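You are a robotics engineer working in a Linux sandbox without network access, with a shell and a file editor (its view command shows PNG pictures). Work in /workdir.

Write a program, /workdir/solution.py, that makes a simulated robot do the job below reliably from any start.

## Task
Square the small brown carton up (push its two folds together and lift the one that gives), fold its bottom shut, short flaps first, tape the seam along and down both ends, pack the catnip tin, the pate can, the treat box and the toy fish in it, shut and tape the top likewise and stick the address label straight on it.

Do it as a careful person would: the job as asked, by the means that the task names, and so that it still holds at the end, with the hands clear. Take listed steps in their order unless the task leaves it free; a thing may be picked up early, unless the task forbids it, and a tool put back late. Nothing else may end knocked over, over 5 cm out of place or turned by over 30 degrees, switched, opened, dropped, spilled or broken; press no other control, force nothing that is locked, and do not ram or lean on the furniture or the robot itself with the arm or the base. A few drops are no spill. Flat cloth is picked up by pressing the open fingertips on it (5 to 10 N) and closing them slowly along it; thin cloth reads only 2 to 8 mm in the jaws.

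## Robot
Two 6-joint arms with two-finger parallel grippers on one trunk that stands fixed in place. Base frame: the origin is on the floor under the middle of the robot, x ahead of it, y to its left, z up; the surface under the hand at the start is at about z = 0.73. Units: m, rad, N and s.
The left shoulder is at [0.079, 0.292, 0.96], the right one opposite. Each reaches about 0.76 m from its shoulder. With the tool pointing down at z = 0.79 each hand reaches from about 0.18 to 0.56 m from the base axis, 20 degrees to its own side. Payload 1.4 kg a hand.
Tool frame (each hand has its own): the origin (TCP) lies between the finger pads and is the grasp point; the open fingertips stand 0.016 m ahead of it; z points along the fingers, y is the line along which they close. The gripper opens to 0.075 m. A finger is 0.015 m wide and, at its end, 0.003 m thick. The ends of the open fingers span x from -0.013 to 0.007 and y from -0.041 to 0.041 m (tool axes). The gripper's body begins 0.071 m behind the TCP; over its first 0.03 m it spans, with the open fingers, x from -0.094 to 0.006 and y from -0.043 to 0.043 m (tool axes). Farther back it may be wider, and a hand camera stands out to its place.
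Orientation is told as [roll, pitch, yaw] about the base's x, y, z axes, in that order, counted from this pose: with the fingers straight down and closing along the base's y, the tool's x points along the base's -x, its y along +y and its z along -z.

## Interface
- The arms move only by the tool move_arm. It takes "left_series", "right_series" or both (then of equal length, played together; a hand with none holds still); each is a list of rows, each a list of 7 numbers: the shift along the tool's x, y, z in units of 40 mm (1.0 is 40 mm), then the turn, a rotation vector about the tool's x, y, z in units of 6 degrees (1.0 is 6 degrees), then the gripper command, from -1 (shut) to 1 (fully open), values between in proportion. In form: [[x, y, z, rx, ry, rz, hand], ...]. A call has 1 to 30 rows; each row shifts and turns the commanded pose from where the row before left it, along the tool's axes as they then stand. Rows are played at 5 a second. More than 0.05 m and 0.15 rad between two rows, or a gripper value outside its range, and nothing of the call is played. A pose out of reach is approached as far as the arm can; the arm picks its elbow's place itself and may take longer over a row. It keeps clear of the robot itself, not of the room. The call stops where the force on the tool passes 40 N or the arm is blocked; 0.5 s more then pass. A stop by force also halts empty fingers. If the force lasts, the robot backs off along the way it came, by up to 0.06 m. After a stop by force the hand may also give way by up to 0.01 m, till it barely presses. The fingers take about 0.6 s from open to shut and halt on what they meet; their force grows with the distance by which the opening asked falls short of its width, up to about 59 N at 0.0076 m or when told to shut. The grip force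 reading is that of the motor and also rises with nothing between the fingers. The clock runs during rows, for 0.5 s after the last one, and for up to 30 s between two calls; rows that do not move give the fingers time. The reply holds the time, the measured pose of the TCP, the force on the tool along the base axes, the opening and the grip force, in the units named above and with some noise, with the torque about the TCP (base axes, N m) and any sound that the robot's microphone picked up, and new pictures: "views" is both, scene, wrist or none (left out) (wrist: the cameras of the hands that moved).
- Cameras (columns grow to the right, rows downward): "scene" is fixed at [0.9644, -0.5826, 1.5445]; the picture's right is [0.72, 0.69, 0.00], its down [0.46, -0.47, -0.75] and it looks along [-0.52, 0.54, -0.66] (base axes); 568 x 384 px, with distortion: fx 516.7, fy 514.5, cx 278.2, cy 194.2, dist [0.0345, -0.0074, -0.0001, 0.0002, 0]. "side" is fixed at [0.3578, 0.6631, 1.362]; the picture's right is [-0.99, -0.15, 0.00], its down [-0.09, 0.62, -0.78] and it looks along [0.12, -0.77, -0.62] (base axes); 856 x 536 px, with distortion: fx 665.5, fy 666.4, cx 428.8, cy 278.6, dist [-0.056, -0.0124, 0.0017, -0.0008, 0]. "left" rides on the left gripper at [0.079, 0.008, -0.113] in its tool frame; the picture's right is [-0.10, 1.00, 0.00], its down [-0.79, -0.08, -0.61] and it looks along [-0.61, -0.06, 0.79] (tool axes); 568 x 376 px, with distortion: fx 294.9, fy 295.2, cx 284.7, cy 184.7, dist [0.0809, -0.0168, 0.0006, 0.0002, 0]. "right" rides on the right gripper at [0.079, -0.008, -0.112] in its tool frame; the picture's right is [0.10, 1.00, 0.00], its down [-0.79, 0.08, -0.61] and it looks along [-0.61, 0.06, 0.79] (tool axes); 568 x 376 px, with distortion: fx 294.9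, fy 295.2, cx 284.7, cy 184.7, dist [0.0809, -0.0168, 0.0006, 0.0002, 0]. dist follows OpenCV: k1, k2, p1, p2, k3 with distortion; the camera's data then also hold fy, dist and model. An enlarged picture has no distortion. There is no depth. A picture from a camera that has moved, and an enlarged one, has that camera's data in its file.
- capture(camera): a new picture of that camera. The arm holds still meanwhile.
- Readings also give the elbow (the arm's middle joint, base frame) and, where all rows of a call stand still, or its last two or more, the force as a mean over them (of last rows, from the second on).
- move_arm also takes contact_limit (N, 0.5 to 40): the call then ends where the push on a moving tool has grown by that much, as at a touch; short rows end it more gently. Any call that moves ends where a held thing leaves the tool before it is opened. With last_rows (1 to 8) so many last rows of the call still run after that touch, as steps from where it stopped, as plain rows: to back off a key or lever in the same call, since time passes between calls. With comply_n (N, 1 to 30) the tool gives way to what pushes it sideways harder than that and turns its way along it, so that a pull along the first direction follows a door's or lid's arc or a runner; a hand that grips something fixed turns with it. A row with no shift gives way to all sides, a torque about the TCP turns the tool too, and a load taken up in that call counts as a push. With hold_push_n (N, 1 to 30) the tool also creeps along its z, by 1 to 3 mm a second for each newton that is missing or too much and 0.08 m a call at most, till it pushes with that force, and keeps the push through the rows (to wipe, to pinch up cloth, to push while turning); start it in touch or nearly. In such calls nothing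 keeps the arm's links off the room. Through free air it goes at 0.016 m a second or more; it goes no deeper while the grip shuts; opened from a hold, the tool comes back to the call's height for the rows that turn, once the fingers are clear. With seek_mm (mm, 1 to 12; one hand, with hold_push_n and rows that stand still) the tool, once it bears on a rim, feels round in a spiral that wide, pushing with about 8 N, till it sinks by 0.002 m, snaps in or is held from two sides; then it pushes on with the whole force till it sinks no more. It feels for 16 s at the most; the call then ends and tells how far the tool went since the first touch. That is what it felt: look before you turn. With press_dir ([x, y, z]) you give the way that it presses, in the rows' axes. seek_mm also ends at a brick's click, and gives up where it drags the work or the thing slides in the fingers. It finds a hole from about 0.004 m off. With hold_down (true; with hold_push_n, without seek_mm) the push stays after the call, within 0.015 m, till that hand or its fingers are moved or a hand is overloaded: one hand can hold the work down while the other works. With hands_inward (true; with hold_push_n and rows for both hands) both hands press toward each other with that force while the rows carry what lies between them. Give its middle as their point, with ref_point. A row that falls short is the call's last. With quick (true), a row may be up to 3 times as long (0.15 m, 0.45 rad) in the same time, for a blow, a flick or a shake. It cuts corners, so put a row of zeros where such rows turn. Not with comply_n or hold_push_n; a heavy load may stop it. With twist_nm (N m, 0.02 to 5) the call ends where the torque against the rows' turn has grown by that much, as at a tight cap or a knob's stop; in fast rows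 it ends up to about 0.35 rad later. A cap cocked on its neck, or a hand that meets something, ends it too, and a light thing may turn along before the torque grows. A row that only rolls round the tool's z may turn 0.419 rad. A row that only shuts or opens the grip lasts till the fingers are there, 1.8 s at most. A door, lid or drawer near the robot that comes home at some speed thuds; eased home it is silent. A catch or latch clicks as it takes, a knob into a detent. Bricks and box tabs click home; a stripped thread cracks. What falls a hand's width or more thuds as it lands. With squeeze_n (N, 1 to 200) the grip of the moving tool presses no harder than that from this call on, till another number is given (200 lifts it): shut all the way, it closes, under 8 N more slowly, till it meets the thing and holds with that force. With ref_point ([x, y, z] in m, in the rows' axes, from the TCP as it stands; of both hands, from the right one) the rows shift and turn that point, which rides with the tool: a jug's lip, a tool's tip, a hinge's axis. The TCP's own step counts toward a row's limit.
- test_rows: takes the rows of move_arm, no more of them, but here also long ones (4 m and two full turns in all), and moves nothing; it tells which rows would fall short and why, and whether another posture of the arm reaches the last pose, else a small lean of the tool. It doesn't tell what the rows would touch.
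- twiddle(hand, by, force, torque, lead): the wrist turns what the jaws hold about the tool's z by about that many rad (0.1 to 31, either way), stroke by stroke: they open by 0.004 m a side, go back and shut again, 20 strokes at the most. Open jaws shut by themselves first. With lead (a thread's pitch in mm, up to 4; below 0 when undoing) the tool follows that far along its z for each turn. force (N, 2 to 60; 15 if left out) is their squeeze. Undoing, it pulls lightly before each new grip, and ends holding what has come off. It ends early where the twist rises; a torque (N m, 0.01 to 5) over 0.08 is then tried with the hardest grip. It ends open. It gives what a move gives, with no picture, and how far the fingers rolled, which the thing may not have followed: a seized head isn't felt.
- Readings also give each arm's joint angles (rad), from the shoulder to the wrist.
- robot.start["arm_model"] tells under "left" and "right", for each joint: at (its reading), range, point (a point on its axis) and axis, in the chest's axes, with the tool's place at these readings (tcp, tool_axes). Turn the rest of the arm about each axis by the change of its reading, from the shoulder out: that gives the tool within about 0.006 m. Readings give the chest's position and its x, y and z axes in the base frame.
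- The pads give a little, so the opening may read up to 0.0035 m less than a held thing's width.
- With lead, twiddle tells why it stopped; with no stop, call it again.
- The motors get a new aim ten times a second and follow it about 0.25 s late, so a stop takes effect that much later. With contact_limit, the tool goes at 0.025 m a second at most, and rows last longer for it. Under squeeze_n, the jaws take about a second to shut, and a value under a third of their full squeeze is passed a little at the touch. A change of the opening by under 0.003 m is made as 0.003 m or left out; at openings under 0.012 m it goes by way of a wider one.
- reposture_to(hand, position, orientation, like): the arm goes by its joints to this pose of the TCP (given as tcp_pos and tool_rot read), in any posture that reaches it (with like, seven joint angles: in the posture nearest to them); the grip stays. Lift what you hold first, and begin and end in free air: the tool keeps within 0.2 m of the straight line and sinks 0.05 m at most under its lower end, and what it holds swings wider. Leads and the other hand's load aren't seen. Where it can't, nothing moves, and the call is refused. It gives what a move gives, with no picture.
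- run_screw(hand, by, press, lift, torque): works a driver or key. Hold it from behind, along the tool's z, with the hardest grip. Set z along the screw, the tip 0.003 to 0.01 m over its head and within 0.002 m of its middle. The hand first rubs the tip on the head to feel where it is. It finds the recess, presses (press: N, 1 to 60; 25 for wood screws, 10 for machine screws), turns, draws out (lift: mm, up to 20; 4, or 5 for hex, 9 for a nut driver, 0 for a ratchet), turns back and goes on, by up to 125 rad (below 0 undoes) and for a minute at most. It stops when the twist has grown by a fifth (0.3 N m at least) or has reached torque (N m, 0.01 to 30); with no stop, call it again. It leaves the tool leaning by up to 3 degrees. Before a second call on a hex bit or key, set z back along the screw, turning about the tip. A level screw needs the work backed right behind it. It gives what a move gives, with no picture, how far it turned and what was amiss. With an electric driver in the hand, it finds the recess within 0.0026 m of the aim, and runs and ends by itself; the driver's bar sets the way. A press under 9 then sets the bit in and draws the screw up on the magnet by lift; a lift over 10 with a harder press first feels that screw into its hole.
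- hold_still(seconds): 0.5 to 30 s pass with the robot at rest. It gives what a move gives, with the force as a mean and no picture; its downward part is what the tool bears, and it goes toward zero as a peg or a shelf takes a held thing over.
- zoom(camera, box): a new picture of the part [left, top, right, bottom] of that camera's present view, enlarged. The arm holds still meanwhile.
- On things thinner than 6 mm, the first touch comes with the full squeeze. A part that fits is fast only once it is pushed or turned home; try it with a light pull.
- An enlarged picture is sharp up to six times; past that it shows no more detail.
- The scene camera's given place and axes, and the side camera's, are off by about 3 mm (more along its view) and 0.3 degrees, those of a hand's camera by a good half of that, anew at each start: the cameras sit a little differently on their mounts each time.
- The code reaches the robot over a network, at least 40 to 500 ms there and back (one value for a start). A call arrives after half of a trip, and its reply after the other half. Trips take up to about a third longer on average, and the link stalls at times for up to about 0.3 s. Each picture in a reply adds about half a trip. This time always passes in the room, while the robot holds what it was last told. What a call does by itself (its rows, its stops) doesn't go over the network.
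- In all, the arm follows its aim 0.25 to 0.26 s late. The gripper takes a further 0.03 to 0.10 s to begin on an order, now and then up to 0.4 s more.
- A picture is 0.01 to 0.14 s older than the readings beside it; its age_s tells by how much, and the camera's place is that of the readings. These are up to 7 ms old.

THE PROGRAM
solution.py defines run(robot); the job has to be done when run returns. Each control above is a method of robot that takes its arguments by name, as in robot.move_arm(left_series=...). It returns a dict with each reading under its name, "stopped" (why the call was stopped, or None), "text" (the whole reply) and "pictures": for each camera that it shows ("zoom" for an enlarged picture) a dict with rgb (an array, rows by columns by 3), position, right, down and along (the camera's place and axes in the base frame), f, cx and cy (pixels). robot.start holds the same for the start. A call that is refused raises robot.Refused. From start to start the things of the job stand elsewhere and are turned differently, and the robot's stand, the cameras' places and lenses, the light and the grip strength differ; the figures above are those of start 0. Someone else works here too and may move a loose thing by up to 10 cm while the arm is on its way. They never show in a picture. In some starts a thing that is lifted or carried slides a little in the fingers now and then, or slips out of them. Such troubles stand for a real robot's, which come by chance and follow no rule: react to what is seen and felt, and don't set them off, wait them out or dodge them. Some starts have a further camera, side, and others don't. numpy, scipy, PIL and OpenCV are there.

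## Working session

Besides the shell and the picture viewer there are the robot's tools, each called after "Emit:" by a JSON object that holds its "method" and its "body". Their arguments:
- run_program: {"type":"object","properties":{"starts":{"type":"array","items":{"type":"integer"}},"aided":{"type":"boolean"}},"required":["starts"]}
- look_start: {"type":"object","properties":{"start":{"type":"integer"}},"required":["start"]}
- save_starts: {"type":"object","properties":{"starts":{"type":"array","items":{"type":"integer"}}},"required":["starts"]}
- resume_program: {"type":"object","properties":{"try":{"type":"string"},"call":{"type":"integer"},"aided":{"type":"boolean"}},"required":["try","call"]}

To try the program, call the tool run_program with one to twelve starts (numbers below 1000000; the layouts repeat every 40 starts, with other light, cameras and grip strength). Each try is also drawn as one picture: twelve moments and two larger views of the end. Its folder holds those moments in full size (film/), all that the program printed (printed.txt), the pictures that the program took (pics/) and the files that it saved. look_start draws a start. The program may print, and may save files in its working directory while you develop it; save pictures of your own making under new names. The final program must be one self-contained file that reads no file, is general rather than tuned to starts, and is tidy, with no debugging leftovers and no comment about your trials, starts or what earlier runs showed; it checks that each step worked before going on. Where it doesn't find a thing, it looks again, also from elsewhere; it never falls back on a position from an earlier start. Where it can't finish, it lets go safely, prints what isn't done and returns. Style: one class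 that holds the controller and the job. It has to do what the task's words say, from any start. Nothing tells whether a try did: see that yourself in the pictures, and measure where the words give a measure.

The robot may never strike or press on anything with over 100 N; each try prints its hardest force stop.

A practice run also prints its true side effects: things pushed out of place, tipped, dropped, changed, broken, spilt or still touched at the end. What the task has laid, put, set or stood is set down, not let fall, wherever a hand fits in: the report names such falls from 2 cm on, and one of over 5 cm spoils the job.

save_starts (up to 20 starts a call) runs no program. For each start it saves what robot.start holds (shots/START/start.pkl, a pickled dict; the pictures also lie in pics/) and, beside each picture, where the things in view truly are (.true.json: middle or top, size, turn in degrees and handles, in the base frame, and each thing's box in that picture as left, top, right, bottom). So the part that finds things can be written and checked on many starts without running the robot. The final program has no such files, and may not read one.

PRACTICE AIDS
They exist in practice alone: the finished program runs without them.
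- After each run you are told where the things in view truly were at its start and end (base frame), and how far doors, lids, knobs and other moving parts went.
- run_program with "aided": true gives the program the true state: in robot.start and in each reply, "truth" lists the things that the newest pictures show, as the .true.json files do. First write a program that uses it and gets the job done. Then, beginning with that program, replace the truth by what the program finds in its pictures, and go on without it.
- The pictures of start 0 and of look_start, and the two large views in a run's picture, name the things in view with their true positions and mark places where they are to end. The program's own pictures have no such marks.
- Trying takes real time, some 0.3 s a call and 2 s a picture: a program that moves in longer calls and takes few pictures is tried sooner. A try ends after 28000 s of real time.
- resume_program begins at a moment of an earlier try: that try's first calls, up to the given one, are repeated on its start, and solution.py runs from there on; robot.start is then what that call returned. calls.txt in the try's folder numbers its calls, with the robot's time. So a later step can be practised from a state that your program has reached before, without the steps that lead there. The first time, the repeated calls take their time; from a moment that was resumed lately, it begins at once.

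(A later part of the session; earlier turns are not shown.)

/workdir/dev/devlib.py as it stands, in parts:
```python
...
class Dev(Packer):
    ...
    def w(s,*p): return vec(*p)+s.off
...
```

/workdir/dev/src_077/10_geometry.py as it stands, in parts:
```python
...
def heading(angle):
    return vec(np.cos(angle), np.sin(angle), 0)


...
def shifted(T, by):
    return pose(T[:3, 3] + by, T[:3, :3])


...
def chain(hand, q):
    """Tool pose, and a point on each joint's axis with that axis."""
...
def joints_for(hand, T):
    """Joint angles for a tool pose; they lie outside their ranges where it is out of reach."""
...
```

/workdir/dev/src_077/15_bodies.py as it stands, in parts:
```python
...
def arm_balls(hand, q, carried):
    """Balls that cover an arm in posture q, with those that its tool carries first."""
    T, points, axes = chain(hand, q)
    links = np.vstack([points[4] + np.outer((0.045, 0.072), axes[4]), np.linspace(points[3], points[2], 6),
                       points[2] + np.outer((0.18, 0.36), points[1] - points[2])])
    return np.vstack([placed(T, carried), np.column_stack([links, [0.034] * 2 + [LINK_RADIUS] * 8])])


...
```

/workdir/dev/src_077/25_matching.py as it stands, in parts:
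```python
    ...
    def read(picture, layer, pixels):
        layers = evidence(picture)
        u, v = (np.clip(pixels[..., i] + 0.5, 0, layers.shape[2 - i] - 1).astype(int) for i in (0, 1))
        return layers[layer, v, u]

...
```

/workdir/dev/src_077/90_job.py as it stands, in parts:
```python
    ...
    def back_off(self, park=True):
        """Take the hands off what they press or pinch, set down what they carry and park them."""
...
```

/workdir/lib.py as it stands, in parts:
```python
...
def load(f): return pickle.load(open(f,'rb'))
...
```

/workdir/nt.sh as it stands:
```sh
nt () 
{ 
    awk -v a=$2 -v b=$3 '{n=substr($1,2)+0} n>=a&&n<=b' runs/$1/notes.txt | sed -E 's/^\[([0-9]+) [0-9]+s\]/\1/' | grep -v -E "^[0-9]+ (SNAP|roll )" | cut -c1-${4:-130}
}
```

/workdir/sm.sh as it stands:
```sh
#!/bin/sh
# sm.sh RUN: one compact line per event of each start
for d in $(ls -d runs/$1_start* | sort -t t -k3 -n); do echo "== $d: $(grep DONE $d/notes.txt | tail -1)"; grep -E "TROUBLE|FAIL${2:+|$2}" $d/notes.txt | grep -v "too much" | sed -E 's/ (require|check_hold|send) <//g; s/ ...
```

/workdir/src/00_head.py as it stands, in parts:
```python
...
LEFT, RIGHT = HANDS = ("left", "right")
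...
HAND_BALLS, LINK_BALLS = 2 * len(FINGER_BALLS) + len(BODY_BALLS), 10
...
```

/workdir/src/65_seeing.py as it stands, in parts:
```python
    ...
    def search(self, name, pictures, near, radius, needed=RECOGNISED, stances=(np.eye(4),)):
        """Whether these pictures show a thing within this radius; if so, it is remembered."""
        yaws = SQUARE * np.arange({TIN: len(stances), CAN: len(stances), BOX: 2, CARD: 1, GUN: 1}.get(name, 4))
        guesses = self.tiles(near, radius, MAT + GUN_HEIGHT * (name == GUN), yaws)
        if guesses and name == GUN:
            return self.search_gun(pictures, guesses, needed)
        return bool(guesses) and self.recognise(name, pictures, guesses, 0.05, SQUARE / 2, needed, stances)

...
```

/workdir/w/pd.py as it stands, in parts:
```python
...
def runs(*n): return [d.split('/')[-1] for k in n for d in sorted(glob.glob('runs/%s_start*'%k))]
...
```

Emit:
{"method": "run_program", "body": {"starts": [101,93,92,60,98,28,79,44]}}

```text
start 101: the program ran to its end; ended at 2238 s after 952 calls; force stops 0; side effects: none; picture: runs/078_start101/film.png
truly, at the start (base frame, m): small brown carton middle [0.602, 0.115, 0.734], turned 159.0 degrees; catnip tin middle [0.395, -0.145, 0.75], turned -90.0 degrees; small brown carton inside top [0.618, 0.156, 0.81], turned 159.0 degrees; pate can middle [0.41, -0.026, 0.747], turned 109.0 degrees; treat box middle [0.536, -0.122, 0.748], turned -157.0 degrees; toy fish middle [0.497, -0.235, 0.743], turned -5.0 degrees; address label middle [0.64, -0.19, 0.807], turned -90.0 degrees; small brown carton right top flap middle [0.403, 0.1, 0.736], turned to -0.0 degrees (shut 90.0, open 0.0); small brown carton back top flap middle [0.43, 0.086,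 0.743], turned to 0.0 degrees (shut 90.0, open 0.0); small brown carton right wall middle [0.434, 0.18, 0.736], turned to 2.0 degrees (shut 90.0, open 0.0); small brown carton back wall middle [0.462, 0.169, 0.743], turned to 178.0 degrees (shut 90.0, open 0.0); small brown carton right bottom flap middle [0.465, 0.259, 0.736], turned to -0.0 degrees (shut 90.0, open 0.0); small brown carton back bottom flap middle [0.494, 0.251, 0.743], turned to 0.0 degrees (shut 90.0, open 0.0); small brown carton front top flap middle [0.57, 0.032, 0.734], turned to 0.0 degrees (shut 90.0, open 0.0); small brown carton left top flap middle [0.599, 0.024, 0.74], turned to 0.0 degrees (shut 90.0, open 0.0); small brown carton left wall middle [0.63, 0.104, 0.74], turned to 2.0 degrees (shut 90.0, open 0.0)
truly, at the end (base frame, m): small brown carton middle [0.447, -0.114, 0.784], turned -163.0 degrees; catnip tin middle [0.458, -0.069, 0.756], turned -112.0 degrees; small brown carton inside top [0.424, -0.04, 0.74], turned -163.0 degrees; pate can middle [0.407, -0.081, 0.754], turned -112.0 degrees; treat box middle [0.43, -0.002, 0.754], turned 108.0 degrees; toy fish middle [0.352, -0.024, 0.75], turned 17.0 degrees; address label middle [0.431, -0.069, 0.837], turned -72.0 degrees
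truly, parts that move: small brown carton right top flap turns from 90 (shut) to 0 (open) degrees: -0 at the start, -60.7 to 154.5 on the way, 93.4 at the end; small brown carton back top flap turns from 90 (shut) to 0 (open) degrees: 0 at the start, -61.4 to 90.5 on the way, 90.4 at the end; small brown carton right wall turns from 90 (shut) to 0 (open) degrees: 2 at the start, 2 to 135 on the way, 88.9 at the end; small brown carton back wall turns from 90 (shut) to 0 (open) degrees: 178 at the start, 45 to 178 on the way, 91.1 at the end; small brown carton right bottom flap turns from 90 (shut) to 0 (open) degrees: -0 at the start, -0.1 to 157.2 on the way, 89.7 at the end; small brown carton back bottom flap turns from 90 (shut) to 0 (open) degrees: 0 at the start, -16.8 to 90.6 on the way, 90 at the end; small brown carton front top flap turns from 90 (shut) to 0 (open) degrees: 0 at the start, -60 to 90.6 on the way, 90.5 at the end; small brown carton left top flap turns from 90 (shut) to 0 (open) degrees: 0 at the start, -62.1 to 156.8 on the way, 94.8 at the end

start 93: the program ran to its end; ended at 1870 s after 835 calls; force stops 0; side effects: none; picture: runs/078_start93/film.png
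truly, at the start (base frame, m): small brown carton middle [0.51, 0.09, 0.734], turned -90.0 degrees; catnip tin middle [0.368, -0.232, 0.75], turned -73.0 degrees; small brown carton inside top [0.465, 0.09, 0.81], turned -90.0 degrees; pate can middle [0.368, -0.329, 0.747], turned -166.0 degrees; treat box middle [0.455, -0.261, 0.748], turned -74.0 degrees; toy fish middle [0.528, -0.366, 0.743], turned 50.0 degrees; address label middle [0.64, -0.29, 0.807], turned -90.0 degrees; small brown carton front bottom flap middle [0.421, 0.09, 0.734], turned to 0.0 degrees (shut 90.0, open 0.0); small brown carton left bottom flap middle [0.425, 0.12, 0.74], turned to 0.0 degrees (shut 90.0, open 0.0); small brown carton back bottom flap middle [0.421, -0.06, 0.743], turned to 0.0 degrees (shut 90.0, open 0.0); small brown carton right bottom flap middle [0.425, -0.09, 0.736], turned to -0.0 degrees (shut 90.0, open 0.0); small brown carton left wall middle [0.51, 0.12, 0.74], turned to 2.0 degrees (shut 90.0, open 0.0); small brown carton back wall middle [0.51, -0.06, 0.743], turned to 178.0 degrees (shut 90.0, open 0.0); small brown carton right wall middle [0.51, -0.09, 0.736], turned to 2.0 degrees (shut 90.0, open 0.0); small brown carton left top flap middle [0.595, 0.12, 0.74], turned to 0.0 degrees (shut 90.0, open 0.0); small brown carton front top flap middle [0.599, 0.09, 0.734], turned to 0.0 degrees (shut 90.0, open 0.0)
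truly, at the end (base frame, m): small brown carton middle [0.477, -0.041, 0.784], turned -161.0 degrees; catnip tin middle [0.483, 0.011, 0.756], turned -95.0 degrees; pate can middle [0.434, -0.008, 0.754], turned -5.0 degrees; treat box middle [0.454, 0.071, 0.754], turned -71.0 degrees; address label middle [0.463, 0.003, 0.837], turned -71.0 degrees
truly, parts that move: small brown carton front bottom flap turns from 90 (shut) to 0 (open) degrees: 0 at the start, -1.1 to 90.6 on the way, 90 at the end; small brown carton left bottom flap turns from 90 (shut) to 0 (open) degrees: 0 at the start, 0 to 155.7 on the way, 89.7 at the end; small brown carton back bottom flap turns from 90 (shut) to 0 (open) degrees: 0 at the start, -16.2 to 90.5 on the way, 90 at the end; small brown carton right bottom flap turns from 90 (shut) to 0 (open) degrees: -0 at the start, -0 to 153.8 on the way, 89.7 at the end; small brown carton left wall turns from 90 (shut) to 0 (open) degrees: 2 at the start, 2 to 135 on the way, 89.8 at the end; small brown carton back wall turns from 90 (shut) to 0 (open) degrees: 178 at the start, 45 to 178 on the way, 90.2 at the end; small brown carton right wall turns from 90 (shut) to 0 (open) degrees: 2 at the start, 2 to 135 on the way, 89.8 at the end; small brown carton left top flap turns from 90 (shut) to 0 (open) degrees: 0 at the start, -62.1 to 156.2 on the way, 94.2 at the end

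start 92: the program ran to its end; ended at 2088 s after 922 calls; force stops 1, the hardest at 128 N; side effects: none; picture: runs/078_start92/film.png
truly, at the start (base frame, m): small brown carton middle [0.447, 0.195, 0.734], turned -74.0 degrees; catnip tin middle [0.365, -0.11, 0.75], turned -66.0 degrees; small brown carton inside top [0.404, 0.183, 0.81], turned -74.0 degrees; pate can middle [0.395, -0.232, 0.747], turned -44.0 degrees; treat box middle [0.522, -0.13, 0.748], turned -167.0 degrees; toy fish middle [0.527, -0.244, 0.743], turned 27.0 degrees; address label middle [0.623, -0.12, 0.807], turned -98.0 degrees; small brown carton left bottom flap middle [0.357, 0.201, 0.74], turned to 0.0 degrees (shut 90.0, open 0.0); small brown carton front bottom flap middle [0.361, 0.171, 0.734], turned to 0.0 degrees (shut 90.0, open 0.0); small brown carton left wall middle [0.438, 0.224, 0.74], turned to 2.0 degrees (shut 90.0, open 0.0); small brown carton back bottom flap middle [0.402, 0.027, 0.743], turned to 0.0 degrees (shut 90.0, open 0.0); small brown carton back wall middle [0.488, 0.051, 0.743], turned to 178.0 degrees (shut 90.0, open 0.0); small brown carton right bottom flap middle [0.414, -0.001, 0.736], turned to -0.0 degrees (shut 90.0, open 0.0); small brown carton left top flap middle [0.52, 0.247, 0.74], turned to 0.0 degrees (shut 90.0, open 0.0); small brown carton front top flap middle [0.532, 0.219, 0.734], turned to 0.0 degrees (shut 90.0, open 0.0); small brown carton right wall middle [0.496, 0.022, 0.736], turned to 2.0 degrees (shut 90.0, open 0.0)
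truly, at the end (base frame, m): small brown carton middle [0.436, -0.028, 0.784], turned -163.0 degrees; catnip tin middle [0.449, 0.019, 0.757], turned -109.0 degrees; pate can middle [0.398, 0.005, 0.754], turned 108.0 degrees; treat box middle [0.417, 0.084, 0.754], turned 109.0 degrees; toy fish middle [0.339, 0.056, 0.75], turned 17.0 degrees; address label middle [0.421, 0.014, 0.837], turned -72.0 degrees
truly, parts that move: small brown carton left bottom flap turns from 90 (shut) to 0 (open) degrees: 0 at the start, 0 to 153.2 on the way, 89.7 at the end; small brown carton front bottom flap turns from 90 (shut) to 0 (open) degrees: 0 at the start, -6 to 90.6 on the way, 90 at the end; small brown carton left wall turns from 90 (shut) to 0 (open) degrees: 2 at the start, 2 to 135 on the way, 89.4 at the end; small brown carton back bottom flap turns from 90 (shut) to 0 (open) degrees: 0 at the start, -16.6 to 90.6 on the way, 90 at the end; small brown carton back wall turns from 90 (shut) to 0 (open) degrees: 178 at the start, 45 to 178 on the way, 90.6 at the end; small brown carton right bottom flap turns from 90 (shut) to 0 (open) degrees: -0 at the start, -0 to 157.1 on the way, 89.7 at the end; small brown carton left top flap turns from 90 (shut) to 0 (open) degrees: 0 at the start, -62.3 to 159.2 on the way, 96.1 at the end; small brown carton front top flap turns from 90 (shut) to 0 (open) degrees: 0 at the start, -60.4 to 90.7 on the way, 90.6 at the end

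start 60: the program ran to its end; ended at 2328 s after 884 calls; force stops 0; side effects: none; picture: runs/078_start60/film.png
truly, at the start (base frame, m): small brown carton middle [0.301, 0.184, 0.734], turned -80.0 degrees; catnip tin middle [0.26, -0.151, 0.75], turned -131.0 degrees; small brown carton inside top [0.257, 0.176, 0.81], turned -80.0 degrees; pate can middle [0.261, -0.269, 0.747], turned 75.0 degrees; treat box middle [0.569, -0.07, 0.748], turned 145.0 degrees; toy fish middle [0.351, -0.153, 0.743], turned -139.0 degrees; address label middle [0.513, -0.205, 0.807], turned -112.0 degrees; small brown carton left wall middle [0.296, 0.213, 0.74], turned to 2.0 degrees (shut 90.0, open 0.0); small brown carton left top flap middle [0.38, 0.228, 0.74], turned to 0.0 degrees (shut 90.0, open 0.0); small brown carton front top flap middle [0.389, 0.199, 0.734], turned to 0.0 degrees (shut 90.0, open 0.0); small brown carton left bottom flap middle [0.212, 0.199, 0.74], turned to 0.0 degrees (shut 90.0, open 0.0); small brown carton front bottom flap middle [0.214, 0.168, 0.734], turned to 0.0 degrees (shut 90.0, open 0.0); small brown carton back wall middle [0.327, 0.036, 0.743], turned to 178.0 degrees (shut 90.0, open 0.0); small brown carton back top flap middle [0.415, 0.052, 0.743], turned to 0.0 degrees (shut 90.0, open 0.0); red tape gun middle [0.41, 0.392, 0.761], turned -2.0 degrees; small brown carton right wall middle [0.333, 0.006, 0.736], turned to 2.0 degrees (shut 90.0, open 0.0)
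truly, at the end (base frame, m): small brown carton middle [0.439, -0.027, 0.784], turned -158.0 degrees; catnip tin middle [0.441, 0.023, 0.756], turned -129.0 degrees; small brown carton inside top [0.409, 0.044, 0.74], turned -158.0 degrees; pate can middle [0.393, 0.004, 0.754], turned -128.0 degrees; treat box middle [0.406, 0.08, 0.754], turned -66.0 degrees; toy fish middle [0.338, 0.049, 0.75], turned -156.0 degrees; address label middle [0.398, 0.074, 0.837], turned -68.0 degrees
truly, parts that move: small brown carton left wall turns from 90 (shut) to 0 (open) degrees: 2 at the start, 2 to 135 on the way, 91.1 at the end; small brown carton left top flap turns from 90 (shut) to 0 (open) degrees: 0 at the start, -62.1 to 155.1 on the way, 93.5 at the end; small brown carton front top flap turns from 90 (shut) to 0 (open) degrees: 0 at the start, -60 to 90.5 on the way, 90.4 at the end; small brown carton left bottom flap turns from 90 (shut) to 0 (open) degrees: 0 at the start, 0 to 157.4 on the way, 89.7 at the end; small brown carton front bottom flap turns from 90 (shut) to 0 (open) degrees: 0 at the start, -2.8 to 90.5 on the way, 90 at the end; small brown carton back wall turns from 90 (shut) to 0 (open) degrees: 178 at the start, 45 to 178 on the way, 88.9 at the end; small brown carton back top flap turns from 90 (shut) to 0 (open) degrees: 0 at the start, -61.4 to 90.5 on the way, 90.4 at the end; small brown carton right wall turns from 90 (shut) to 0 (open) degrees: 2 at the start, 2 to 135 on the way, 91.1 at the end

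start 98: the program ran to its end; ended at 2476 s after 913 calls; force stops 0; side effects: none; picture: runs/078_start98/film.png
truly, at the start (base frame, m): small brown carton middle [0.515, 0.071, 0.734], turned -121.0 degrees; catnip tin middle [0.269, -0.251, 0.75], turned -81.0 degrees; small brown carton inside top [0.477, 0.095, 0.81], turned -121.0 degrees; pate can middle [0.377, -0.385, 0.747], turned 113.0 degrees; treat box middle [0.419, -0.216, 0.748], turned -70.0 degrees; toy fish middle [0.597, -0.151, 0.743], turned 67.0 degrees; address label middle [0.518, -0.365, 0.807], turned -58.0 degrees; small brown carton back bottom flap middle [0.361, -0.01, 0.743], turned to 0.0 degrees (shut 90.0, open 0.0); small brown carton back wall middle [0.437, -0.057, 0.743], turned to 178.0 degrees (shut 90.0, open 0.0); small brown carton front bottom flap middle [0.439, 0.118, 0.734], turned to 0.0 degrees (shut 90.0, open 0.0); small brown carton right wall middle [0.421, -0.082, 0.736], turned to 2.0 degrees (shut 90.0, open 0.0); small brown carton left bottom flap middle [0.458, 0.141, 0.74], turned to 0.0 degrees (shut 90.0, open 0.0); small brown carton left wall middle [0.53, 0.097, 0.74], turned to 2.0 degrees (shut 90.0, open 0.0); small brown carton back top flap middle [0.512, -0.103, 0.743], turned to 0.0 degrees (shut 90.0, open 0.0); small brown carton right top flap middle [0.493, -0.127, 0.736], turned to -0.0 degrees (shut 90.0, open 0.0); red tape gun middle [0.414, 0.295, 0.761], turned 6.0 degrees
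truly, at the end (base frame, m): small brown carton middle [0.452, -0.028, 0.784], turned -148.0 degrees; catnip tin middle [0.449, 0.024, 0.757], turned -82.0 degrees; pate can middle [0.405, -0.006, 0.754], turned -91.0 degrees; treat box middle [0.403, 0.071, 0.754], turned -58.0 degrees; toy fish middle [0.338, 0.03, 0.75], turned 34.0 degrees; address label middle [0.424, 0.007, 0.837], turned -58.0 degrees
truly, parts that move: small brown carton back bottom flap turns from 90 (shut) to 0 (open) degrees: 0 at the start, -13.1 to 90.5 on the way, 90 at the end; small brown carton back wall turns from 90 (shut) to 0 (open) degrees: 178 at the start, 45 to 178 on the way, 92.1 at the end; small brown carton front bottom flap turns from 90 (shut) to 0 (open) degrees: 0 at the start, -4.3 to 90.5 on the way, 90 at the end; small brown carton right wall turns from 90 (shut) to 0 (open) degrees: 2 at the start, 2 to 92.3 on the way, 87.9 at the end; small brown carton left bottom flap turns from 90 (shut) to 0 (open) degrees: 0 at the start, 0 to 155.3 on the way, 89.7 at the end; small brown carton left wall turns from 90 (shut) to 0 (open) degrees: 2 at the start, 2 to 135 on the way, 87.9 at the end; small brown carton back top flap turns from 90 (shut) to 0 (open) degrees: 0 at the start, -60.6 to 90.4 on the way, 90.3 at the end; small brown carton right top flap turns from 90 (shut) to 0 (open) degrees: -0 at the start, -60.1 to 153.4 on the way, 92.7 at the end

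start 28: the program ran to its end; ended at 2026 s after 874 calls; force stops 0; side effects: none; picture: runs/078_start28/film.png
truly, at the start (base frame, m): small brown carton middle [0.362, 0.166, 0.734], turned -77.0 degrees; catnip tin middle [0.385, -0.193, 0.75], turned -94.0 degrees; small brown carton inside top [0.318, 0.156, 0.81], turned -77.0 degrees; pate can middle [0.3, -0.277, 0.747], turned 163.0 degrees; treat box middle [0.51, -0.13, 0.748], turned 20.0 degrees; toy fish middle [0.484, -0.227, 0.743], turned -151.0 degrees; address label middle [0.62, -0.221, 0.807], turned -112.0 degrees; small brown carton front bottom flap middle [0.275, 0.146, 0.734], turned to 0.0 degrees (shut 90.0, open 0.0); small brown carton left bottom flap middle [0.272, 0.176, 0.74], turned to 0.0 degrees (shut 90.0, open 0.0); small brown carton back bottom flap middle [0.308, 0.0, 0.743], turned to 0.0 degrees (shut 90.0, open 0.0); small brown carton left wall middle [0.355, 0.195, 0.74], turned to 2.0 degrees (shut 90.0, open 0.0); small brown carton back wall middle [0.395, 0.02, 0.743], turned to 178.0 degrees (shut 90.0, open 0.0); small brown carton right bottom flap middle [0.319, -0.028, 0.736], turned to -0.0 degrees (shut 90.0, open 0.0); small brown carton right wall middle [0.402, -0.01, 0.736], turned to 2.0 degrees (shut 90.0, open 0.0); small brown carton front top flap middle [0.448, 0.186, 0.734], turned to 0.0 degrees (shut 90.0, open 0.0); small brown carton left top flap middle [0.438, 0.214, 0.74], turned to 0.0 degrees (shut 90.0, open 0.0)
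truly, at the end (base frame, m): small brown carton middle [0.414, -0.075, 0.784], turned -165.0 degrees; catnip tin middle [0.428, -0.027, 0.757], turned -138.0 degrees; small brown carton inside top [0.394, -0.001, 0.74], turned -165.0 degrees; pate can middle [0.378, -0.041, 0.754], turned -44.0 degrees; treat box middle [0.398, 0.032, 0.754], turned 104.0 degrees; toy fish middle [0.326, 0.014, 0.75], turned -164.0 degrees; address label middle [0.396, -0.028, 0.837], turned -75.0 degrees
truly, parts that move: small brown carton front bottom flap turns from 90 (shut) to 0 (open) degrees: 0 at the start, -1.3 to 90.6 on the way, 90 at the end; small brown carton left bottom flap turns from 90 (shut) to 0 (open) degrees: 0 at the start, 0 to 155.8 on the way, 89.7 at the end; small brown carton back bottom flap turns from 90 (shut) to 0 (open) degrees: 0 at the start, -18.2 to 90.5 on the way, 90 at the end; small brown carton left wall turns from 90 (shut) to 0 (open) degrees: 2 at the start, 2 to 135 on the way, 89.6 at the end; small brown carton back wall turns from 90 (shut) to 0 (open) degrees: 178 at the start, 45 to 178 on the way, 90.4 at the end; small brown carton right bottom flap turns from 90 (shut) to 0 (open) degrees: -0 at the start, -0 to 154.1 on the way, 89.7 at the end; small brown carton right wall turns from 90 (shut) to 0 (open) degrees: 2 at the start, 2 to 92.4 on the way, 89.6 at the end; small brown carton front top flap turns from 90 (shut) to 0 (open) degrees: 0 at the start, -60 to 90.6 on the way, 90.5 at the end

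start 79: the program ran to its end; ended at 2020 s after 911 calls; force stops 0; side effects: none; picture: runs/078_start79/film.png
truly, at the start (base frame, m): small brown carton middle [0.434, 0.252, 0.734], turned -101.0 degrees; catnip tin middle [0.627, 0.067, 0.75], turned -110.0 degrees; small brown carton inside top [0.391, 0.26, 0.81], turned -101.0 degrees; pate can middle [0.298, -0.127, 0.747], turned -114.0 degrees; treat box middle [0.299, -0.045, 0.748], turned -104.0 degrees; toy fish middle [0.45, -0.093, 0.743], turned 165.0 degrees; address label middle [0.561, -0.088, 0.807], turned -65.0 degrees; small brown carton left bottom flap middle [0.357, 0.297, 0.74], turned to 0.0 degrees (shut 90.0, open 0.0); small brown carton front bottom flap middle [0.347, 0.268, 0.734], turned to 0.0 degrees (shut 90.0, open 0.0); small brown carton back bottom flap middle [0.319, 0.121, 0.743], turned to 0.0 degrees (shut 90.0, open 0.0); small brown carton left wall middle [0.44, 0.281, 0.74], turned to 2.0 degrees (shut 90.0, open 0.0); small brown carton right bottom flap middle [0.317, 0.091, 0.736], turned to -0.0 degrees (shut 90.0, open 0.0); small brown carton back wall middle [0.406, 0.104, 0.743], turned to 178.0 degrees (shut 90.0, open 0.0); small brown carton right wall middle [0.401, 0.075, 0.736], turned to 2.0 degrees (shut 90.0, open 0.0); small brown carton left top flap middle [0.524, 0.265, 0.74], turned to 0.0 degrees (shut 90.0, open 0.0); small brown carton front top flap middle [0.522, 0.235, 0.734], turned to 0.0 degrees (shut 90.0, open 0.0)
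truly, at the end (base frame, m): small brown carton middle [0.434, -0.026, 0.784], turned -162.0 degrees; catnip tin middle [0.442, 0.023, 0.756], turned -106.0 degrees; small brown carton inside top [0.41, 0.047, 0.74], turned -162.0 degrees; pate can middle [0.391, 0.012, 0.754], turned -4.0 degrees; treat box middle [0.409, 0.085, 0.754], turned -73.0 degrees; toy fish middle [0.337, 0.066, 0.75], turned -163.0 degrees; address label middle [0.418, 0.018, 0.837], turned -72.0 degrees
truly, parts that move: small brown carton left bottom flap turns from 90 (shut) to 0 (open) degrees: 0 at the start, 0 to 153.9 on the way, 89.7 at the end; small brown carton front bottom flap turns from 90 (shut) to 0 (open) degrees: 0 at the start, 0 to 90.5 on the way, 90 at the end; small brown carton back bottom flap turns from 90 (shut) to 0 (open) degrees: 0 at the start, -18.2 to 90.5 on the way, 90 at the end; small brown carton left wall turns from 90 (shut) to 0 (open) degrees: 2 at the start, 2 to 135 on the way, 91 at the end; small brown carton right bottom flap turns from 90 (shut) to 0 (open) degrees: -0 at the start, -0 to 155.7 on the way, 89.7 at the end; small brown carton back wall turns from 90 (shut) to 0 (open) degrees: 178 at the start, 45 to 178 on the way, 89 at the end; small brown carton right wall turns from 90 (shut) to 0 (open) degrees: 2 at the start, 2 to 135 on the way, 91 at the end; small brown carton left top flap turns from 90 (shut) to 0 (open) degrees: 0 at the start, -62.9 to 153.8 on the way, 92.8 at the end

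start 44: the program ran to its end; ended at 2269 s after 1019 calls; force stops 0; side effects: none; picture: runs/078_start44/film.png
truly, at the start (base frame, m): small brown carton middle [0.353, 0.236, 0.734], turned -74.0 degrees; catnip tin middle [0.214, 0.108, 0.75], turned -174.0 degrees; small brown carton inside top [0.31, 0.223, 0.81], turned -74.0 degrees; pate can middle [0.276, -0.156, 0.747], turned -6.0 degrees; treat box middle [0.433, -0.081, 0.748], turned 174.0 degrees; toy fish middle [0.375, -0.194, 0.743], turned 116.0 degrees; address label middle [0.532, -0.157, 0.807], turned -107.0 degrees; small brown carton left wall middle [0.345, 0.265, 0.74], turned to 2.0 degrees (shut 90.0, open 0.0); small brown carton left bottom flap middle [0.263, 0.241, 0.74], turned to 0.0 degrees (shut 90.0, open 0.0); small brown carton front bottom flap middle [0.268, 0.211, 0.734], turned to 0.0 degrees (shut 90.0, open 0.0); small brown carton left top flap middle [0.426, 0.288, 0.74], turned to 0.0 degrees (shut 90.0, open 0.0); small brown carton front top flap middle [0.438, 0.261, 0.734], turned to 0.0 degrees (shut 90.0, open 0.0); small brown carton back wall middle [0.395, 0.092, 0.743], turned to 178.0 degrees (shut 90.0, open 0.0); small brown carton back bottom flap middle [0.31, 0.067, 0.743], turned to 0.0 degrees (shut 90.0, open 0.0); small brown carton back top flap middle [0.481, 0.117, 0.743], turned to 0.0 degrees (shut 90.0, open 0.0); red tape gun middle [0.356, 0.438, 0.761], turned -2.0 degrees
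truly, at the end (base frame, m): small brown carton middle [0.432, -0.022, 0.784], turned -150.0 degrees; catnip tin middle [0.428, 0.028, 0.756], turned 177.0 degrees; pate can middle [0.38, -0.002, 0.754], turned 165.0 degrees; treat box middle [0.387, 0.082, 0.754], turned -60.0 degrees; address label middle [0.401, 0.017, 0.837], turned -60.0 degrees
truly, parts that move: small brown carton left wall turns from 90 (shut) to 0 (open) degrees: 2 at the start, 2 to 135 on the way, 88 at the end; small brown carton left bottom flap turns from 90 (shut) to 0 (open) degrees: 0 at the start, 0 to 154.4 on the way, 89.7 at the end; small brown carton front bottom flap turns from 90 (shut) to 0 (open) degrees: 0 at the start, -5.7 to 90.5 on the way, 90 at the end; small brown carton left top flap turns from 90 (shut) to 0 (open) degrees: 0 at the start, -62.2 to 158 on the way, 95 at the end; small brown carton front top flap turns from 90 (shut) to 0 (open) degrees: 0 at the start, -61 to 90.5 on the way, 90.4 at the end; small brown carton back wall turns from 90 (shut) to 0 (open) degrees: 178 at the start, 45 to 178 on the way, 92 at the end; small brown carton back bottom flap turns from 90 (shut) to 0 (open) degrees: 0 at the start, -16.4 to 90.4 on the way, 90 at the end; small brown carton back top flap turns from 90 (shut) to 0 (open) degrees: 0 at the start, -62.3 to 90.5 on the way, 90.4 at the end
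```

```bash
cd /workdir; sh sm.sh 078 "TEXT stopped.*force|laid to.*False" 150; grep -n "force" runs/078_start92/notes.txt | cut -c1-300
```

```text
== runs/078_start28: [872 2025s] DONE stick_label real 3134 cpu 185
99 the treat box is not in the hand move < pick_up < set_aside
506 the treat box is not where it was pick_up < stow
== runs/078_start44: [1017 2269s] DONE stick_label real 3642 cpu 240
== runs/078_start60: [882 2326s] DONE stick_label real 3499 cpu 213
53 the pate can is not in the hand stay < settle < reach < put_down < set_aside
== runs/078_start79: [909 2020s] DONE stick_label real 3103 cpu 192
50 the pate can is not where it was pick_up < set_aside
== runs/078_start92: [920 2087s] DONE stick_label real 3273 cpu 206
571 the pate can is not in the hand move < pick_up < stow
778 TEXT stopped in row 1 (left hand): the force on the tool passed its limit at 128 N (the readings are from after the stop)
== runs/078_start93: [833 1870s] DONE stick_label real 2993 cpu 181
== runs/078_start98: [911 2474s] DONE stick_label real 3902 cpu 198
755 a move did not finish: out of reach, approached as far as the arm can: row 3 (row 3: the arm would meet the other arm; short by 0.014 m and 0.052 
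== runs/078_start101: [950 2238s] DONE stick_label real 3533 cpu 194
53 the catnip tin is not in the hand travel < reach < put_down < set_aside
798 the tape has torn roll < tape_seam
316:[778 1798s] TEXT stopped in row 1 (left hand): the force on the tool passed its limit at 128 N (the readings are from after the stop); the commanded pose is now the measured one
```

```bash
cd /workdir; cat > w/n5.py <<'E'
import glob,re,sys,numpy as np
E=[]
for f in sorted(glob.glob('runs/%s_start*/notes.txt'%sys.argv[1])):
    L=open(f).read().split('\n')
    for i,l in enumerate(L):
        m=re.search(r'pick slide \[\s*(\S+)\s+(\S+)\s*\] (\S+) to \[\s*(\S+)\s+(\S+)\s*\] (\S+)',l)
        if not m: continue
        a=[float(x) for x in m.groups()]
        n=next(x for x in L[i+1:] if 'see carton' in x)
        b=[float(x) for x in re.search(r'see carton \S+ \[\s*(\S+)\s+(\S+)\s+(\S+)\s*\] yaw (\S+)',n).groups()]
        e=(b[2],1000*(b[0]-a[3]),1000*(b[1]-a[4]),b[3]-a[5],a[5]-a[2]); E.append(e)
        if abs(e[1])>12 or abs(e[2])>12 or abs(e[3])>8: print(f[9:-10],l[:80],np.round(e,2))
E=np.array(E)
for top in (0,1):
    e=E[(E[:,0]<.8)==top]; print(len(e),e[:,1:4].mean(0).round(1),e[:,1:4].std(0).round(1),np.polyfit(e[:,4],e[:,3],1).round(2))
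E
python3 w/n5.py 078
```

```text
start101 [325 744s] pick slide [0.402 0.043] 23 to [ 0.423 -0.006] 0 [  0.86  -3.    -1.   -11.   -23.  ]
start101 [338 775s] pick slide [ 0.42  -0.007] -11 to [0.401 0.037] 20 [ 0.86  1.    0.   12.   31.  ]
start101 [351 810s] pick slide [0.402 0.037] 32 to [0.414 0.077] 8 [  0.86 -10.     3.   -10.   -24.  ]
start101 [365 846s] pick slide [0.404 0.08 ] -2 to [0.4  0.04] 23 [ 0.86  1.   -2.   10.   25.  ]
start101 [737 1768s] pick slide [ 0.439 -0.019] 61 to [0.406 0.03 ] 29 [  0.78   2.     1.    -9.   -32.  ]
start28 [702 1658s] pick slide [0.368 0.124] 44 to [0.392 0.04 ] 23 [  0.78   3.     3.   -14.   -21.  ]
start60 [301 781s] pick slide [0.4   0.093] -9 to [0.4   0.041] 22 [ 0.86  2.    1.   12.   31.  ]
start60 [690 1841s] pick slide [ 0.43  -0.023] 40 to [0.4  0.04] 23 [  0.78   0.     1.   -14.   -17.  ]
start79 [306 676s] pick slide [0.403 0.037] 23 to [0.378 0.005] 3 [  0.86   3.    -3.   -11.   -20.  ]
start92 [744 1711s] pick slide [0.414 0.013] 59 to [0.402 0.037] 27 [  0.78   1.     3.   -10.   -32.  ]
start98 [288 782s] pick slide [0.405 0.043] 20 to [0.439 0.104] -6 [  0.86  -5.     4.   -14.   -26.  ]
start98 [300 820s] pick slide [0.434 0.108] -20 to [0.409 0.058] 12 [ 0.86  0.   -5.   14.   32.  ]
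start98 [692 1921s] pick slide [0.402 0.04 ] 23 to [ 0.409 -0.034] -1 [  0.78   1.     2.   -13.   -24.  ]
start98 [704 1959s] pick slide [ 0.41  -0.032] -14 to [0.401 0.03 ] 18 [ 0.78  0.    0.   14.   32.  ]
31 [-0.  -0.5 -0.5] [3.7 3.4 6.7] [ 0.27 -0.56]
30 [ 1.4 -0.2 -1.6] [1.8 2.2 6.2] [ 0.32 -1.7 ]
```

```bash
cd /workdir; . ./nt.sh; nt 078_start92 755 800 | cut -c1-170; python3 - <<'E'
import pickle,numpy as np
np.set_printoptions(precision=3,suppress=True,linewidth=200)
L=pickle.load(open('runs/078_start92/log.pkl','rb'))
for e in L:
    if 768<=e['n']<=784:
        r=e['r']; print(e['n'],round(r['time'],1),e['moved'],r['left_tcp_pos'],e['cmd']['left'][:3,3],r['left_contact_force'],r['left_opening'],r['left_grasp_force'],r.get('stopped'),r.get('heard'))
E
sed -n 770,782p runs/078_start92/calls.txt; grep -l "passed its limit" runs/0[5-7]*/notes.txt | while read f; do echo $f $(grep -o "^\[[0-9]*\|passed its limit at [0-9]* N" <(grep "passed its limit" $f) | tr '\n' ' '); done
```

```text
758 see carton 0.74 [0.403 0.04  0.784] yaw 17 up 1 shear 90 [53. 97. 54. 93.]
758 pick place 0.83 False [0.4  0.04] 0.4 now 0.83
760 see tape gun 0.71 [0.352 0.566] -76 
767 travel left room -0.0031
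770 see grip 0.24 7
770 travel left room -0.0032
778 TEXT stopped in row 1 (left hand): the force on the tool passed its limit at 128 N (the readings are from after the stop); the
781 see tape gun 0.69 [0.35  0.562] -74 
783 see tape gun 0.72 [0.351 0.562] -74 
789 travel left room -0.0031
792 see grip 0.48 -1
793 pick tape 0.83 [0.06, 0, 1.1, 0.95] [0, -0.06, 1.3, 0.95]
793 pick right 1 [0.4]
797 shut right tip [0.491 0.076 0.889] err mm [ 3.2 -1.3  2.3] deg [-0.2 -0.6 -0.5] F [0.3, -0.5, 3.0] open 0.0749
798 shut right tip [0.465 0.074 0.859] err mm [-2.9 -3.2  0.7] deg [-0.1  1.7 -0.4] F [-3.5, -3.0, 6.1] open 0.0747
800 shut right tip [0.455 0.068 0.85 ] err mm [-3.3 -0.8  1.6] deg [ 0.1  1.3 -0.7] F [2.1, 2.2, 6.3] open 0.0749
768 1779.8 ['left'] [0.3263, 0.1463, 1.0619] [0.224 0.069 1.133] [1.1, 0.1, -1.4] 0.0218 51.1 None None
769 1781.3 ['left'] [0.227, 0.0699, 1.1078] [0.224 0.069 1.133] [0.5, 0.3, -2.1] 0.0218 50.9 None None
770 1782.2 ['left'] [0.2271, 0.0698, 1.1083] [0.224 0.069 1.133] [0.3, -0.4, -2.2] 0.0218 51.0 None None
771 1790.5 ['left'] [0.3906, 0.4891, 0.8337] [0.369 0.523 0.788] [-1.7, -2.2, -4.4] 0.0218 51.1 None None
772 1792.2 ['left'] [0.3631, 0.5155, 0.7903] [0.369 0.523 0.788] [-2.8, -1.9, -1.3] 0.0218 51.2 None None
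773 1793.0 ['left'] [0.3625, 0.5164, 0.7852] [0.369 0.53  0.779] [-3.1, -2.7, 1.9] 0.0218 50.8 None None
774 1793.8 ['left'] [0.3631, 0.5179, 0.785] [0.372 0.538 0.777] [-3.1, -3.2, 0.4] 0.0218 51.5 None None
775 1794.6 ['left'] [0.365, 0.5214, 0.7828] [0.375 0.545 0.774] [-3.1, -3.3, 2.4] 0.0219 51.5 None None
776 1796.1 ['left'] [0.365, 0.5223, 0.7785] [0.359 0.531 0.736] [-2.1, 0.6, 18.2] 0.0218 50.6 None None
777 1796.9 ['left'] [0.3645, 0.5228, 0.778] [0.351 0.533 0.727] [-1.7, -0.3, 21.2] 0.0218 50.4 None None
778 1797.9 ['left'] [0.3594, 0.5291, 0.7486] [0.351 0.533 0.727] [0.2, 0.2, 3.9] 0.0418 0.0 stopped in row 1 (left hand): the force on the tool passed its limit at 128 N (the readings are from after the stop); the commanded pose is now the measured one None
779 1799.1 ['left', 'right'] [0.3653, 0.5226, 0.7486] [0.371 0.521 0.758] [1.7, 1.8, -0.9] 0.0418 0.1 None None
780 1800.4 ['left'] [0.3709, 0.5237, 0.8122] [0.373 0.522 0.824] [0.0, 0.7, -0.2] 0.0418 0.1 None None
781 1801.3 ['left'] [0.3681, 0.5213, 0.8124] [0.373 0.522 0.824] [0.2, 1.2, -1.2] 0.0418 0.2 None None
782 1803.0 ['left'] [0.3666, 0.5166, 0.8099] [0.37  0.515 0.819] [2.7, 3.3, -1.0] 0.0498 0.1 None None
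783 1803.8 ['left'] [0.3667, 0.5166, 0.8099] [0.37  0.515 0.819] [2.0, 2.9, -0.8] 0.0498 0.0 None None
784 1805.4 ['left'] [0.3654, 0.5161, 0.7848] [0.366 0.514 0.779] [1.0, 0.0, 0.7] 0.0498 0.1 None None
770 1782.2 s move_arm
771 1790.5 s move_arm
772 1792.2 s move_arm
773 1793.0 s move_arm
774 1793.8 s move_arm
775 1794.6 s move_arm
776 1796.1 s move_arm
777 1796.9 s move_arm
778 1797.9 s move_arm
779 1799.1 s move_arm
780 1800.4 s move_arm
781 1801.3 s move_arm
782 1803.0 s move_arm
runs/063_start10/notes.txt [107 passed its limit at 50 N [107 passed its limit at 50 N
runs/063_start15/notes.txt [150 passed its limit at 40 N [150 passed its limit at 40 N [169 passed its limit at 40 N [169 passed its limit at 40 N
runs/063_start26/notes.txt [143 passed its limit at 40 N [143 passed its limit at 40 N [212 passed its limit at 40 N [212 passed its limit at 40 N [301 passed its limit at 42 N [301 passed its limit at 42 N
runs/064_start22/notes.txt [777 passed its limit at 40 N [777 passed its limit at 40 N [788 passed its limit at 40 N [788 passed its limit at 40 N
runs/064_start26/notes.txt [95 passed its limit at 40 N [95 passed its limit at 40 N
runs/064_start3/notes.txt [243 passed its limit at 40 N [243 passed its limit at 40 N [822 passed its limit at 40 N [822 passed its limit at 40 N
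runs/064_start7/notes.txt [133 passed its limit at 42 N [133 passed its limit at 42 N
runs/065_start33/notes.txt [170 passed its limit at 40 N [170 passed its limit at 40 N
runs/065_start35/notes.txt [178 passed its limit at 40 N [178 passed its limit at 40 N
runs/065_start41/notes.txt [724 passed its limit at 40 N [724 passed its limit at 40 N
runs/071_start121/notes.txt [147 passed its limit at 40 N [148 passed its limit at 40 N
runs/075_start98/notes.txt [155 passed its limit at 40 N
runs/078_start92/notes.txt [778 passed its limit at 128 N
```

```bash
cd /workdir
. ./nt.sh; nt 078_start98 728 790 | grep -v "shut right" | cut -c1-200; echo; nt 078_start101 760 830 | grep -v "shut right" | cut -c1-140; grep "roll" runs/078_start101/notes.txt | awk '{n=substr($1,2)+0} n>780 && n<800' | cut -c1-100; grep -h "meet the other" runs/07[1-8]*/notes.txt -H | cut -c1-60,100-200
```

```text
728 pick tape 0.87 [0.06, 0, 1.22, 0.95] [0, -0.06, 1.3, 0.95]
728 pick right 1 [0.4]
741 TEXT left hand out of reach, approached as far as the arm can: row 5 (row 5: the arm would meet the other arm; short by 0.019 
745 TEXT left hand out of reach, approached as far as the arm can: row 3 (row 3: the arm would meet the other arm; short by 0.011 
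749 TEXT left hand out of reach, approached as far as the arm can: row 3 (row 3: the arm would meet the other arm; short by 0.013 
753 TEXT left hand out of reach, approached as far as the arm can: row 3 (row 3: the arm would meet the other arm; short by 0.014 
755 TROUBLE a move did not finish: out of reach, approached as far as the arm can: row 3 (row 3: the arm would meet the other arm;
768 see carton 0.75 [0.403 0.03  0.784] yaw 32 up 1 shear 90 [56. 96. 54. 91.]
768 pick place 0.83 False [0.4  0.04] 0.4 now 0.87
770 see tape gun 0.71 [0.29  0.431] -94 
776 travel left room -0.0013
779 see grip 0.5 0
780 pick tape 0.87 [0.06, 0, 1.22, 0.95] [0, -0.06, 1.3, 0.95]
780 pick right 1 [0.4]

760 slid left tip [0.392 0.002 0.847] err mm [ 0.9 -0.6  4.9] deg [-0.7 -1.3 -0.6] F [-4.9, 6.7, 2.0] open 0.075
760 slid right tip [ 0.425 -0.094  0.842] err mm [-0.9  0.1 -0.1] deg [ 0.1  0.2 -0.1] F [5.2, -2.7, -0.6] open 0.075
765 see carton 0.73 [ 0.415 -0.045  0.784] yaw 18 up 1 shear 90 [50. 95. 54. 89.]
765 pick place 0.83 False [0.4  0.04] 0.4 now 1
765 pick place 0.83 False [0.4  0.04] 0.4 now 1
767 see tape gun 0.7 [0.347 0.519] -74 
778 see grip 0.51 0
779 pick tape 1 [0.06, 0, 1.22, 0.95] [0, -0.06, 1.3, 0.95]
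779 pick right 1 [0.4]
798 TEXT heard: snap, rip
798 TROUBLE the tape has torn require < roll < tape_seam < achieve
802 TEXT heard: snap
811 see carton 0.75 [ 0.416 -0.046  0.784] yaw 17 up 1 shear 90 [55. 95. 54. 88.]
811 pick place 0.83 False [0.4  0.04] 0.4 now 0.81
813 see tape gun 0.67 [0.349 0.511] -74 
824 see grip 0.46 0
825 pick tape 0.81 [0.06, 0, 1.1, 0.95] [0, -0.06, 1.3, 0.95]
825 pick right 1 [0.4]
[796 1904s] roll -177 [-115.    4.  -55.] rip
[797 1905s] roll -168 [-115.    4.  -52.] None
[798 1906s] roll -158 [-114.    4.  -43.] snap, rip
[798 1906s] TROUBLE the tape has torn require < roll < tape_seam < achieve
runs/075_start78/notes.txt:[661 1552s] TEXT left hand out ofn: row 6 (row 6: the arm would meet the other arm; short by 0.033 m and 0.035 rad)
runs/077_start101/notes.txt:[430 984s] TEXT left hand out ofn: row 6 (row 6: the arm would meet the other arm; short by 0.006 m and 0.0 rad)
runs/077_start101/notes.txt:[433 989s] TEXT left hand out ofn: row 5 (row 5: the arm would meet the other arm; short by 0.018 m and 0.0 rad)
runs/077_start101/notes.txt:[434 990s] TROUBLE a move did noar as the arm can: row 5 (row 5: the arm would meet the other arm; short by 0.018 m and 0.0 rad) requ
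runs/078_start98/notes.txt:[741 2062s] TEXT left hand out ofn: row 5 (row 5: the arm would meet the other arm; short by 0.019 m and 0.0 rad)
runs/078_start98/notes.txt:[745 2068s] TEXT left hand out ofn: row 3 (row 3: the arm would meet the other arm; short by 0.011 m and 0.035 rad) | right hand out o
runs/078_start98/notes.txt:[749 2074s] TEXT left hand out ofn: row 3 (row 3: the arm would meet the other arm; short by 0.013 m and 0.052 rad) | right hand out o
runs/078_start98/notes.txt:[753 2081s] TEXT left hand out ofn: row 3 (row 3: the arm would meet the other arm; short by 0.014 m and 0.052 rad) | right hand out o
runs/078_start98/notes.txt:[755 2083s] TROUBLE a move did noar as the arm can: row 3 (row 3: the arm would meet the other arm; short by 0.014 m and 0.052 rad)out
runs/078_start98/notes.txt:[791 2184s] TEXT left hand out ofn: row 5 (row 5: the arm would meet the other arm; short by 0.015 m and 0.0 rad)
runs/078_start98/notes.txt:[795 2190s] TEXT left hand out ofn: row 3 (row 3: the arm would meet the other arm; short by 0.013 m and 0.035 rad) | right hand out o
```

```bash
cd /workdir; sed -n 1,52p src/15*; sed -n '/def balls/,/def ease/p' src/55*; cat > w/n6.py <<'E'
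from w.pd import *
import re
O=[]
for run in runs('071','073','075','077','078'):
    N=open('runs/%s/notes.txt'%run).read().split('\n'); L={e['n']:e for e in load('runs/%s/log.pkl'%run)}; yaw=None
    for i,l in enumerate(N):
        m=re.search(r'see carton.*yaw (\S+)',l)
        if m: yaw=int(m[1])
        if 'pick tape' in l:
            seg=list(itertools.takewhile(lambda x:'see carton' not in x,N[i+1:]))
            sh=[int(x[1:].split()[0]) for x in seg if ' shut right' in x]
            if not sh: continue
            n=next((k for k in range(sh[-1],sh[-1]+5) if k in L and 'left' in L[k]['moved']),None)
            if n is None: continue
            e=L[n]; p=L[max(k for k in L if k<n)]
            qr=e['goal'][RIGHT]; T1=chain(LEFT,e['goal'][LEFT])[0]; T0=chain(LEFT,p['goal'][LEFT])[0]; Tm=shifted(T1,.09*Z-.008*heading(np.radians(yaw)))
            B=arm_balls(RIGHT,qr,.075); out=[]
            for T in (T0,Tm,T1):
                A=arm_balls(LEFT,joints_for(LEFT,T),.022); G=norm(A[:,None,:3]-B[None,:,:3],axis=2)-A[:,None,3]-B[None,:,3]
                out.append((round(G.min()*1000),*map(int,np.unravel_index(G.argmin(),G.shape))))
            O.append((out[1][0],out,yaw,l.split('tape')[1][:24],run,'MEET'*('meet the other' in e['r']['text'])))
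print(len(O),HAND_BALLS,LINK_BALLS)
for k,o in enumerate(sorted(O)):
    if k<16 or o[-1] or k%12==0: print(*o[1:])
E
./r w/n6.py
```

```text
# ---------------------------------------------------------------- bodies
# Arms and what they hold are balls (x, y, z, radius); other things are boxes (pose, half size).

def hand_balls(hand, opening):
    """Balls that cover a gripper and its camera, in the tool's frame, fingertips first."""
    finger = FINGER_BALLS + vec(0, opening / 2, 0, 0)
    return np.vstack([np.stack([finger, finger * vec(1, -1, 1, 1)], 1).reshape(-1, 4),
                      BODY_BALLS * vec(1, SIGN[hand], 1, 1)])


def placed(T, balls):
    return np.column_stack([apply(T, balls[:, :3]), balls[:, 3]])


def arm_balls(hand, q, carried):
    """Balls that cover an arm in posture q, with those that its tool carries first."""
    T, points, axes = chain(hand, q)
    links = np.vstack([points[4] + np.outer((0.045, 0.072), axes[4]), np.linspace(points[3], points[2], 6),
                       points[2] + np.outer((0.18, 0.36), points[1] - points[2])])
    return np.vstack([placed(T, carried), np.column_stack([links, [0.034] * 2 + [LINK_RADIUS] * 8])])


def ball_gaps(balls, boxes):
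    """The gaps from each of the stacked boxes to each ball."""
    frames, halves = boxes
    beyond = abs((balls[None, :, :3] - frames[:, None, :3, 3]) @ frames[:, :3, :3]) - halves[:, None]
    return norm(np.maximum(beyond, 0), axis=2) + np.minimum(beyond.max(2), 0) - balls[:, 3]


def stacked(boxes):
    return [np.array(part) for part in zip(*boxes)]


def box_corners(boxes):
    signs = np.array(list(itertools.product((-1, 1), repeat=3)))
    return np.array([apply(T, signs * half) for T, half in boxes])


def outline(length, width, height):
    """Points round a level rectangle, as balls of no size."""
    x, y = (np.linspace(-size / 2, size / 2, 2 + int(size / 0.025)) for size in (length, width))
    return np.array([(a, b, height, 0) for a in x for b in y if abs(a) == length / 2 or abs(b) == width / 2])


def gap_between(a, b):
    """The gap between two arms, less the berth that the robot itself keeps round their links."""
    radii = [balls[:, 3] + LINK_BERTH * (balls[:, 3] == LINK_RADIUS) for balls in (a, b)]
    return np.min(cdist(a[:, :3], b[:, :3]) - radii[0][:, None] - radii[1])


    def balls(self, hand, q=None):
        errors = self.errors[hand]
        opening = GRIPPED[self.carried[hand][0]] if hand in self.carried else self.opening[hand]
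        carried = np.vstack([hand_balls(hand, opening), self.held_balls(hand)])
        balls = arm_balls(hand, (self.goal[hand] if q is None else q) + errors[:6], carried)
        return balls + np.r_[errors[6:9] + errors[12:15], 0]

    def boxes(self, *but, also=()):
        """Everything that is in the way, the table first."""
        return stacked([box for name, boxes in self.solids.items() if name not in but for box in boxes] + list(also))

    def ease(self, hand, poses, boxes, arms=(), least=-np.inf):Traceback (most recent call last):
  File "/workdir/w/n6.py", line 17, in <module>
    B=arm_balls(RIGHT,qr,.075); out=[]
  File "<string>", line 461, in arm_balls
  File "<string>", line 453, in placed
TypeError: 'float' object is not subscriptable
```

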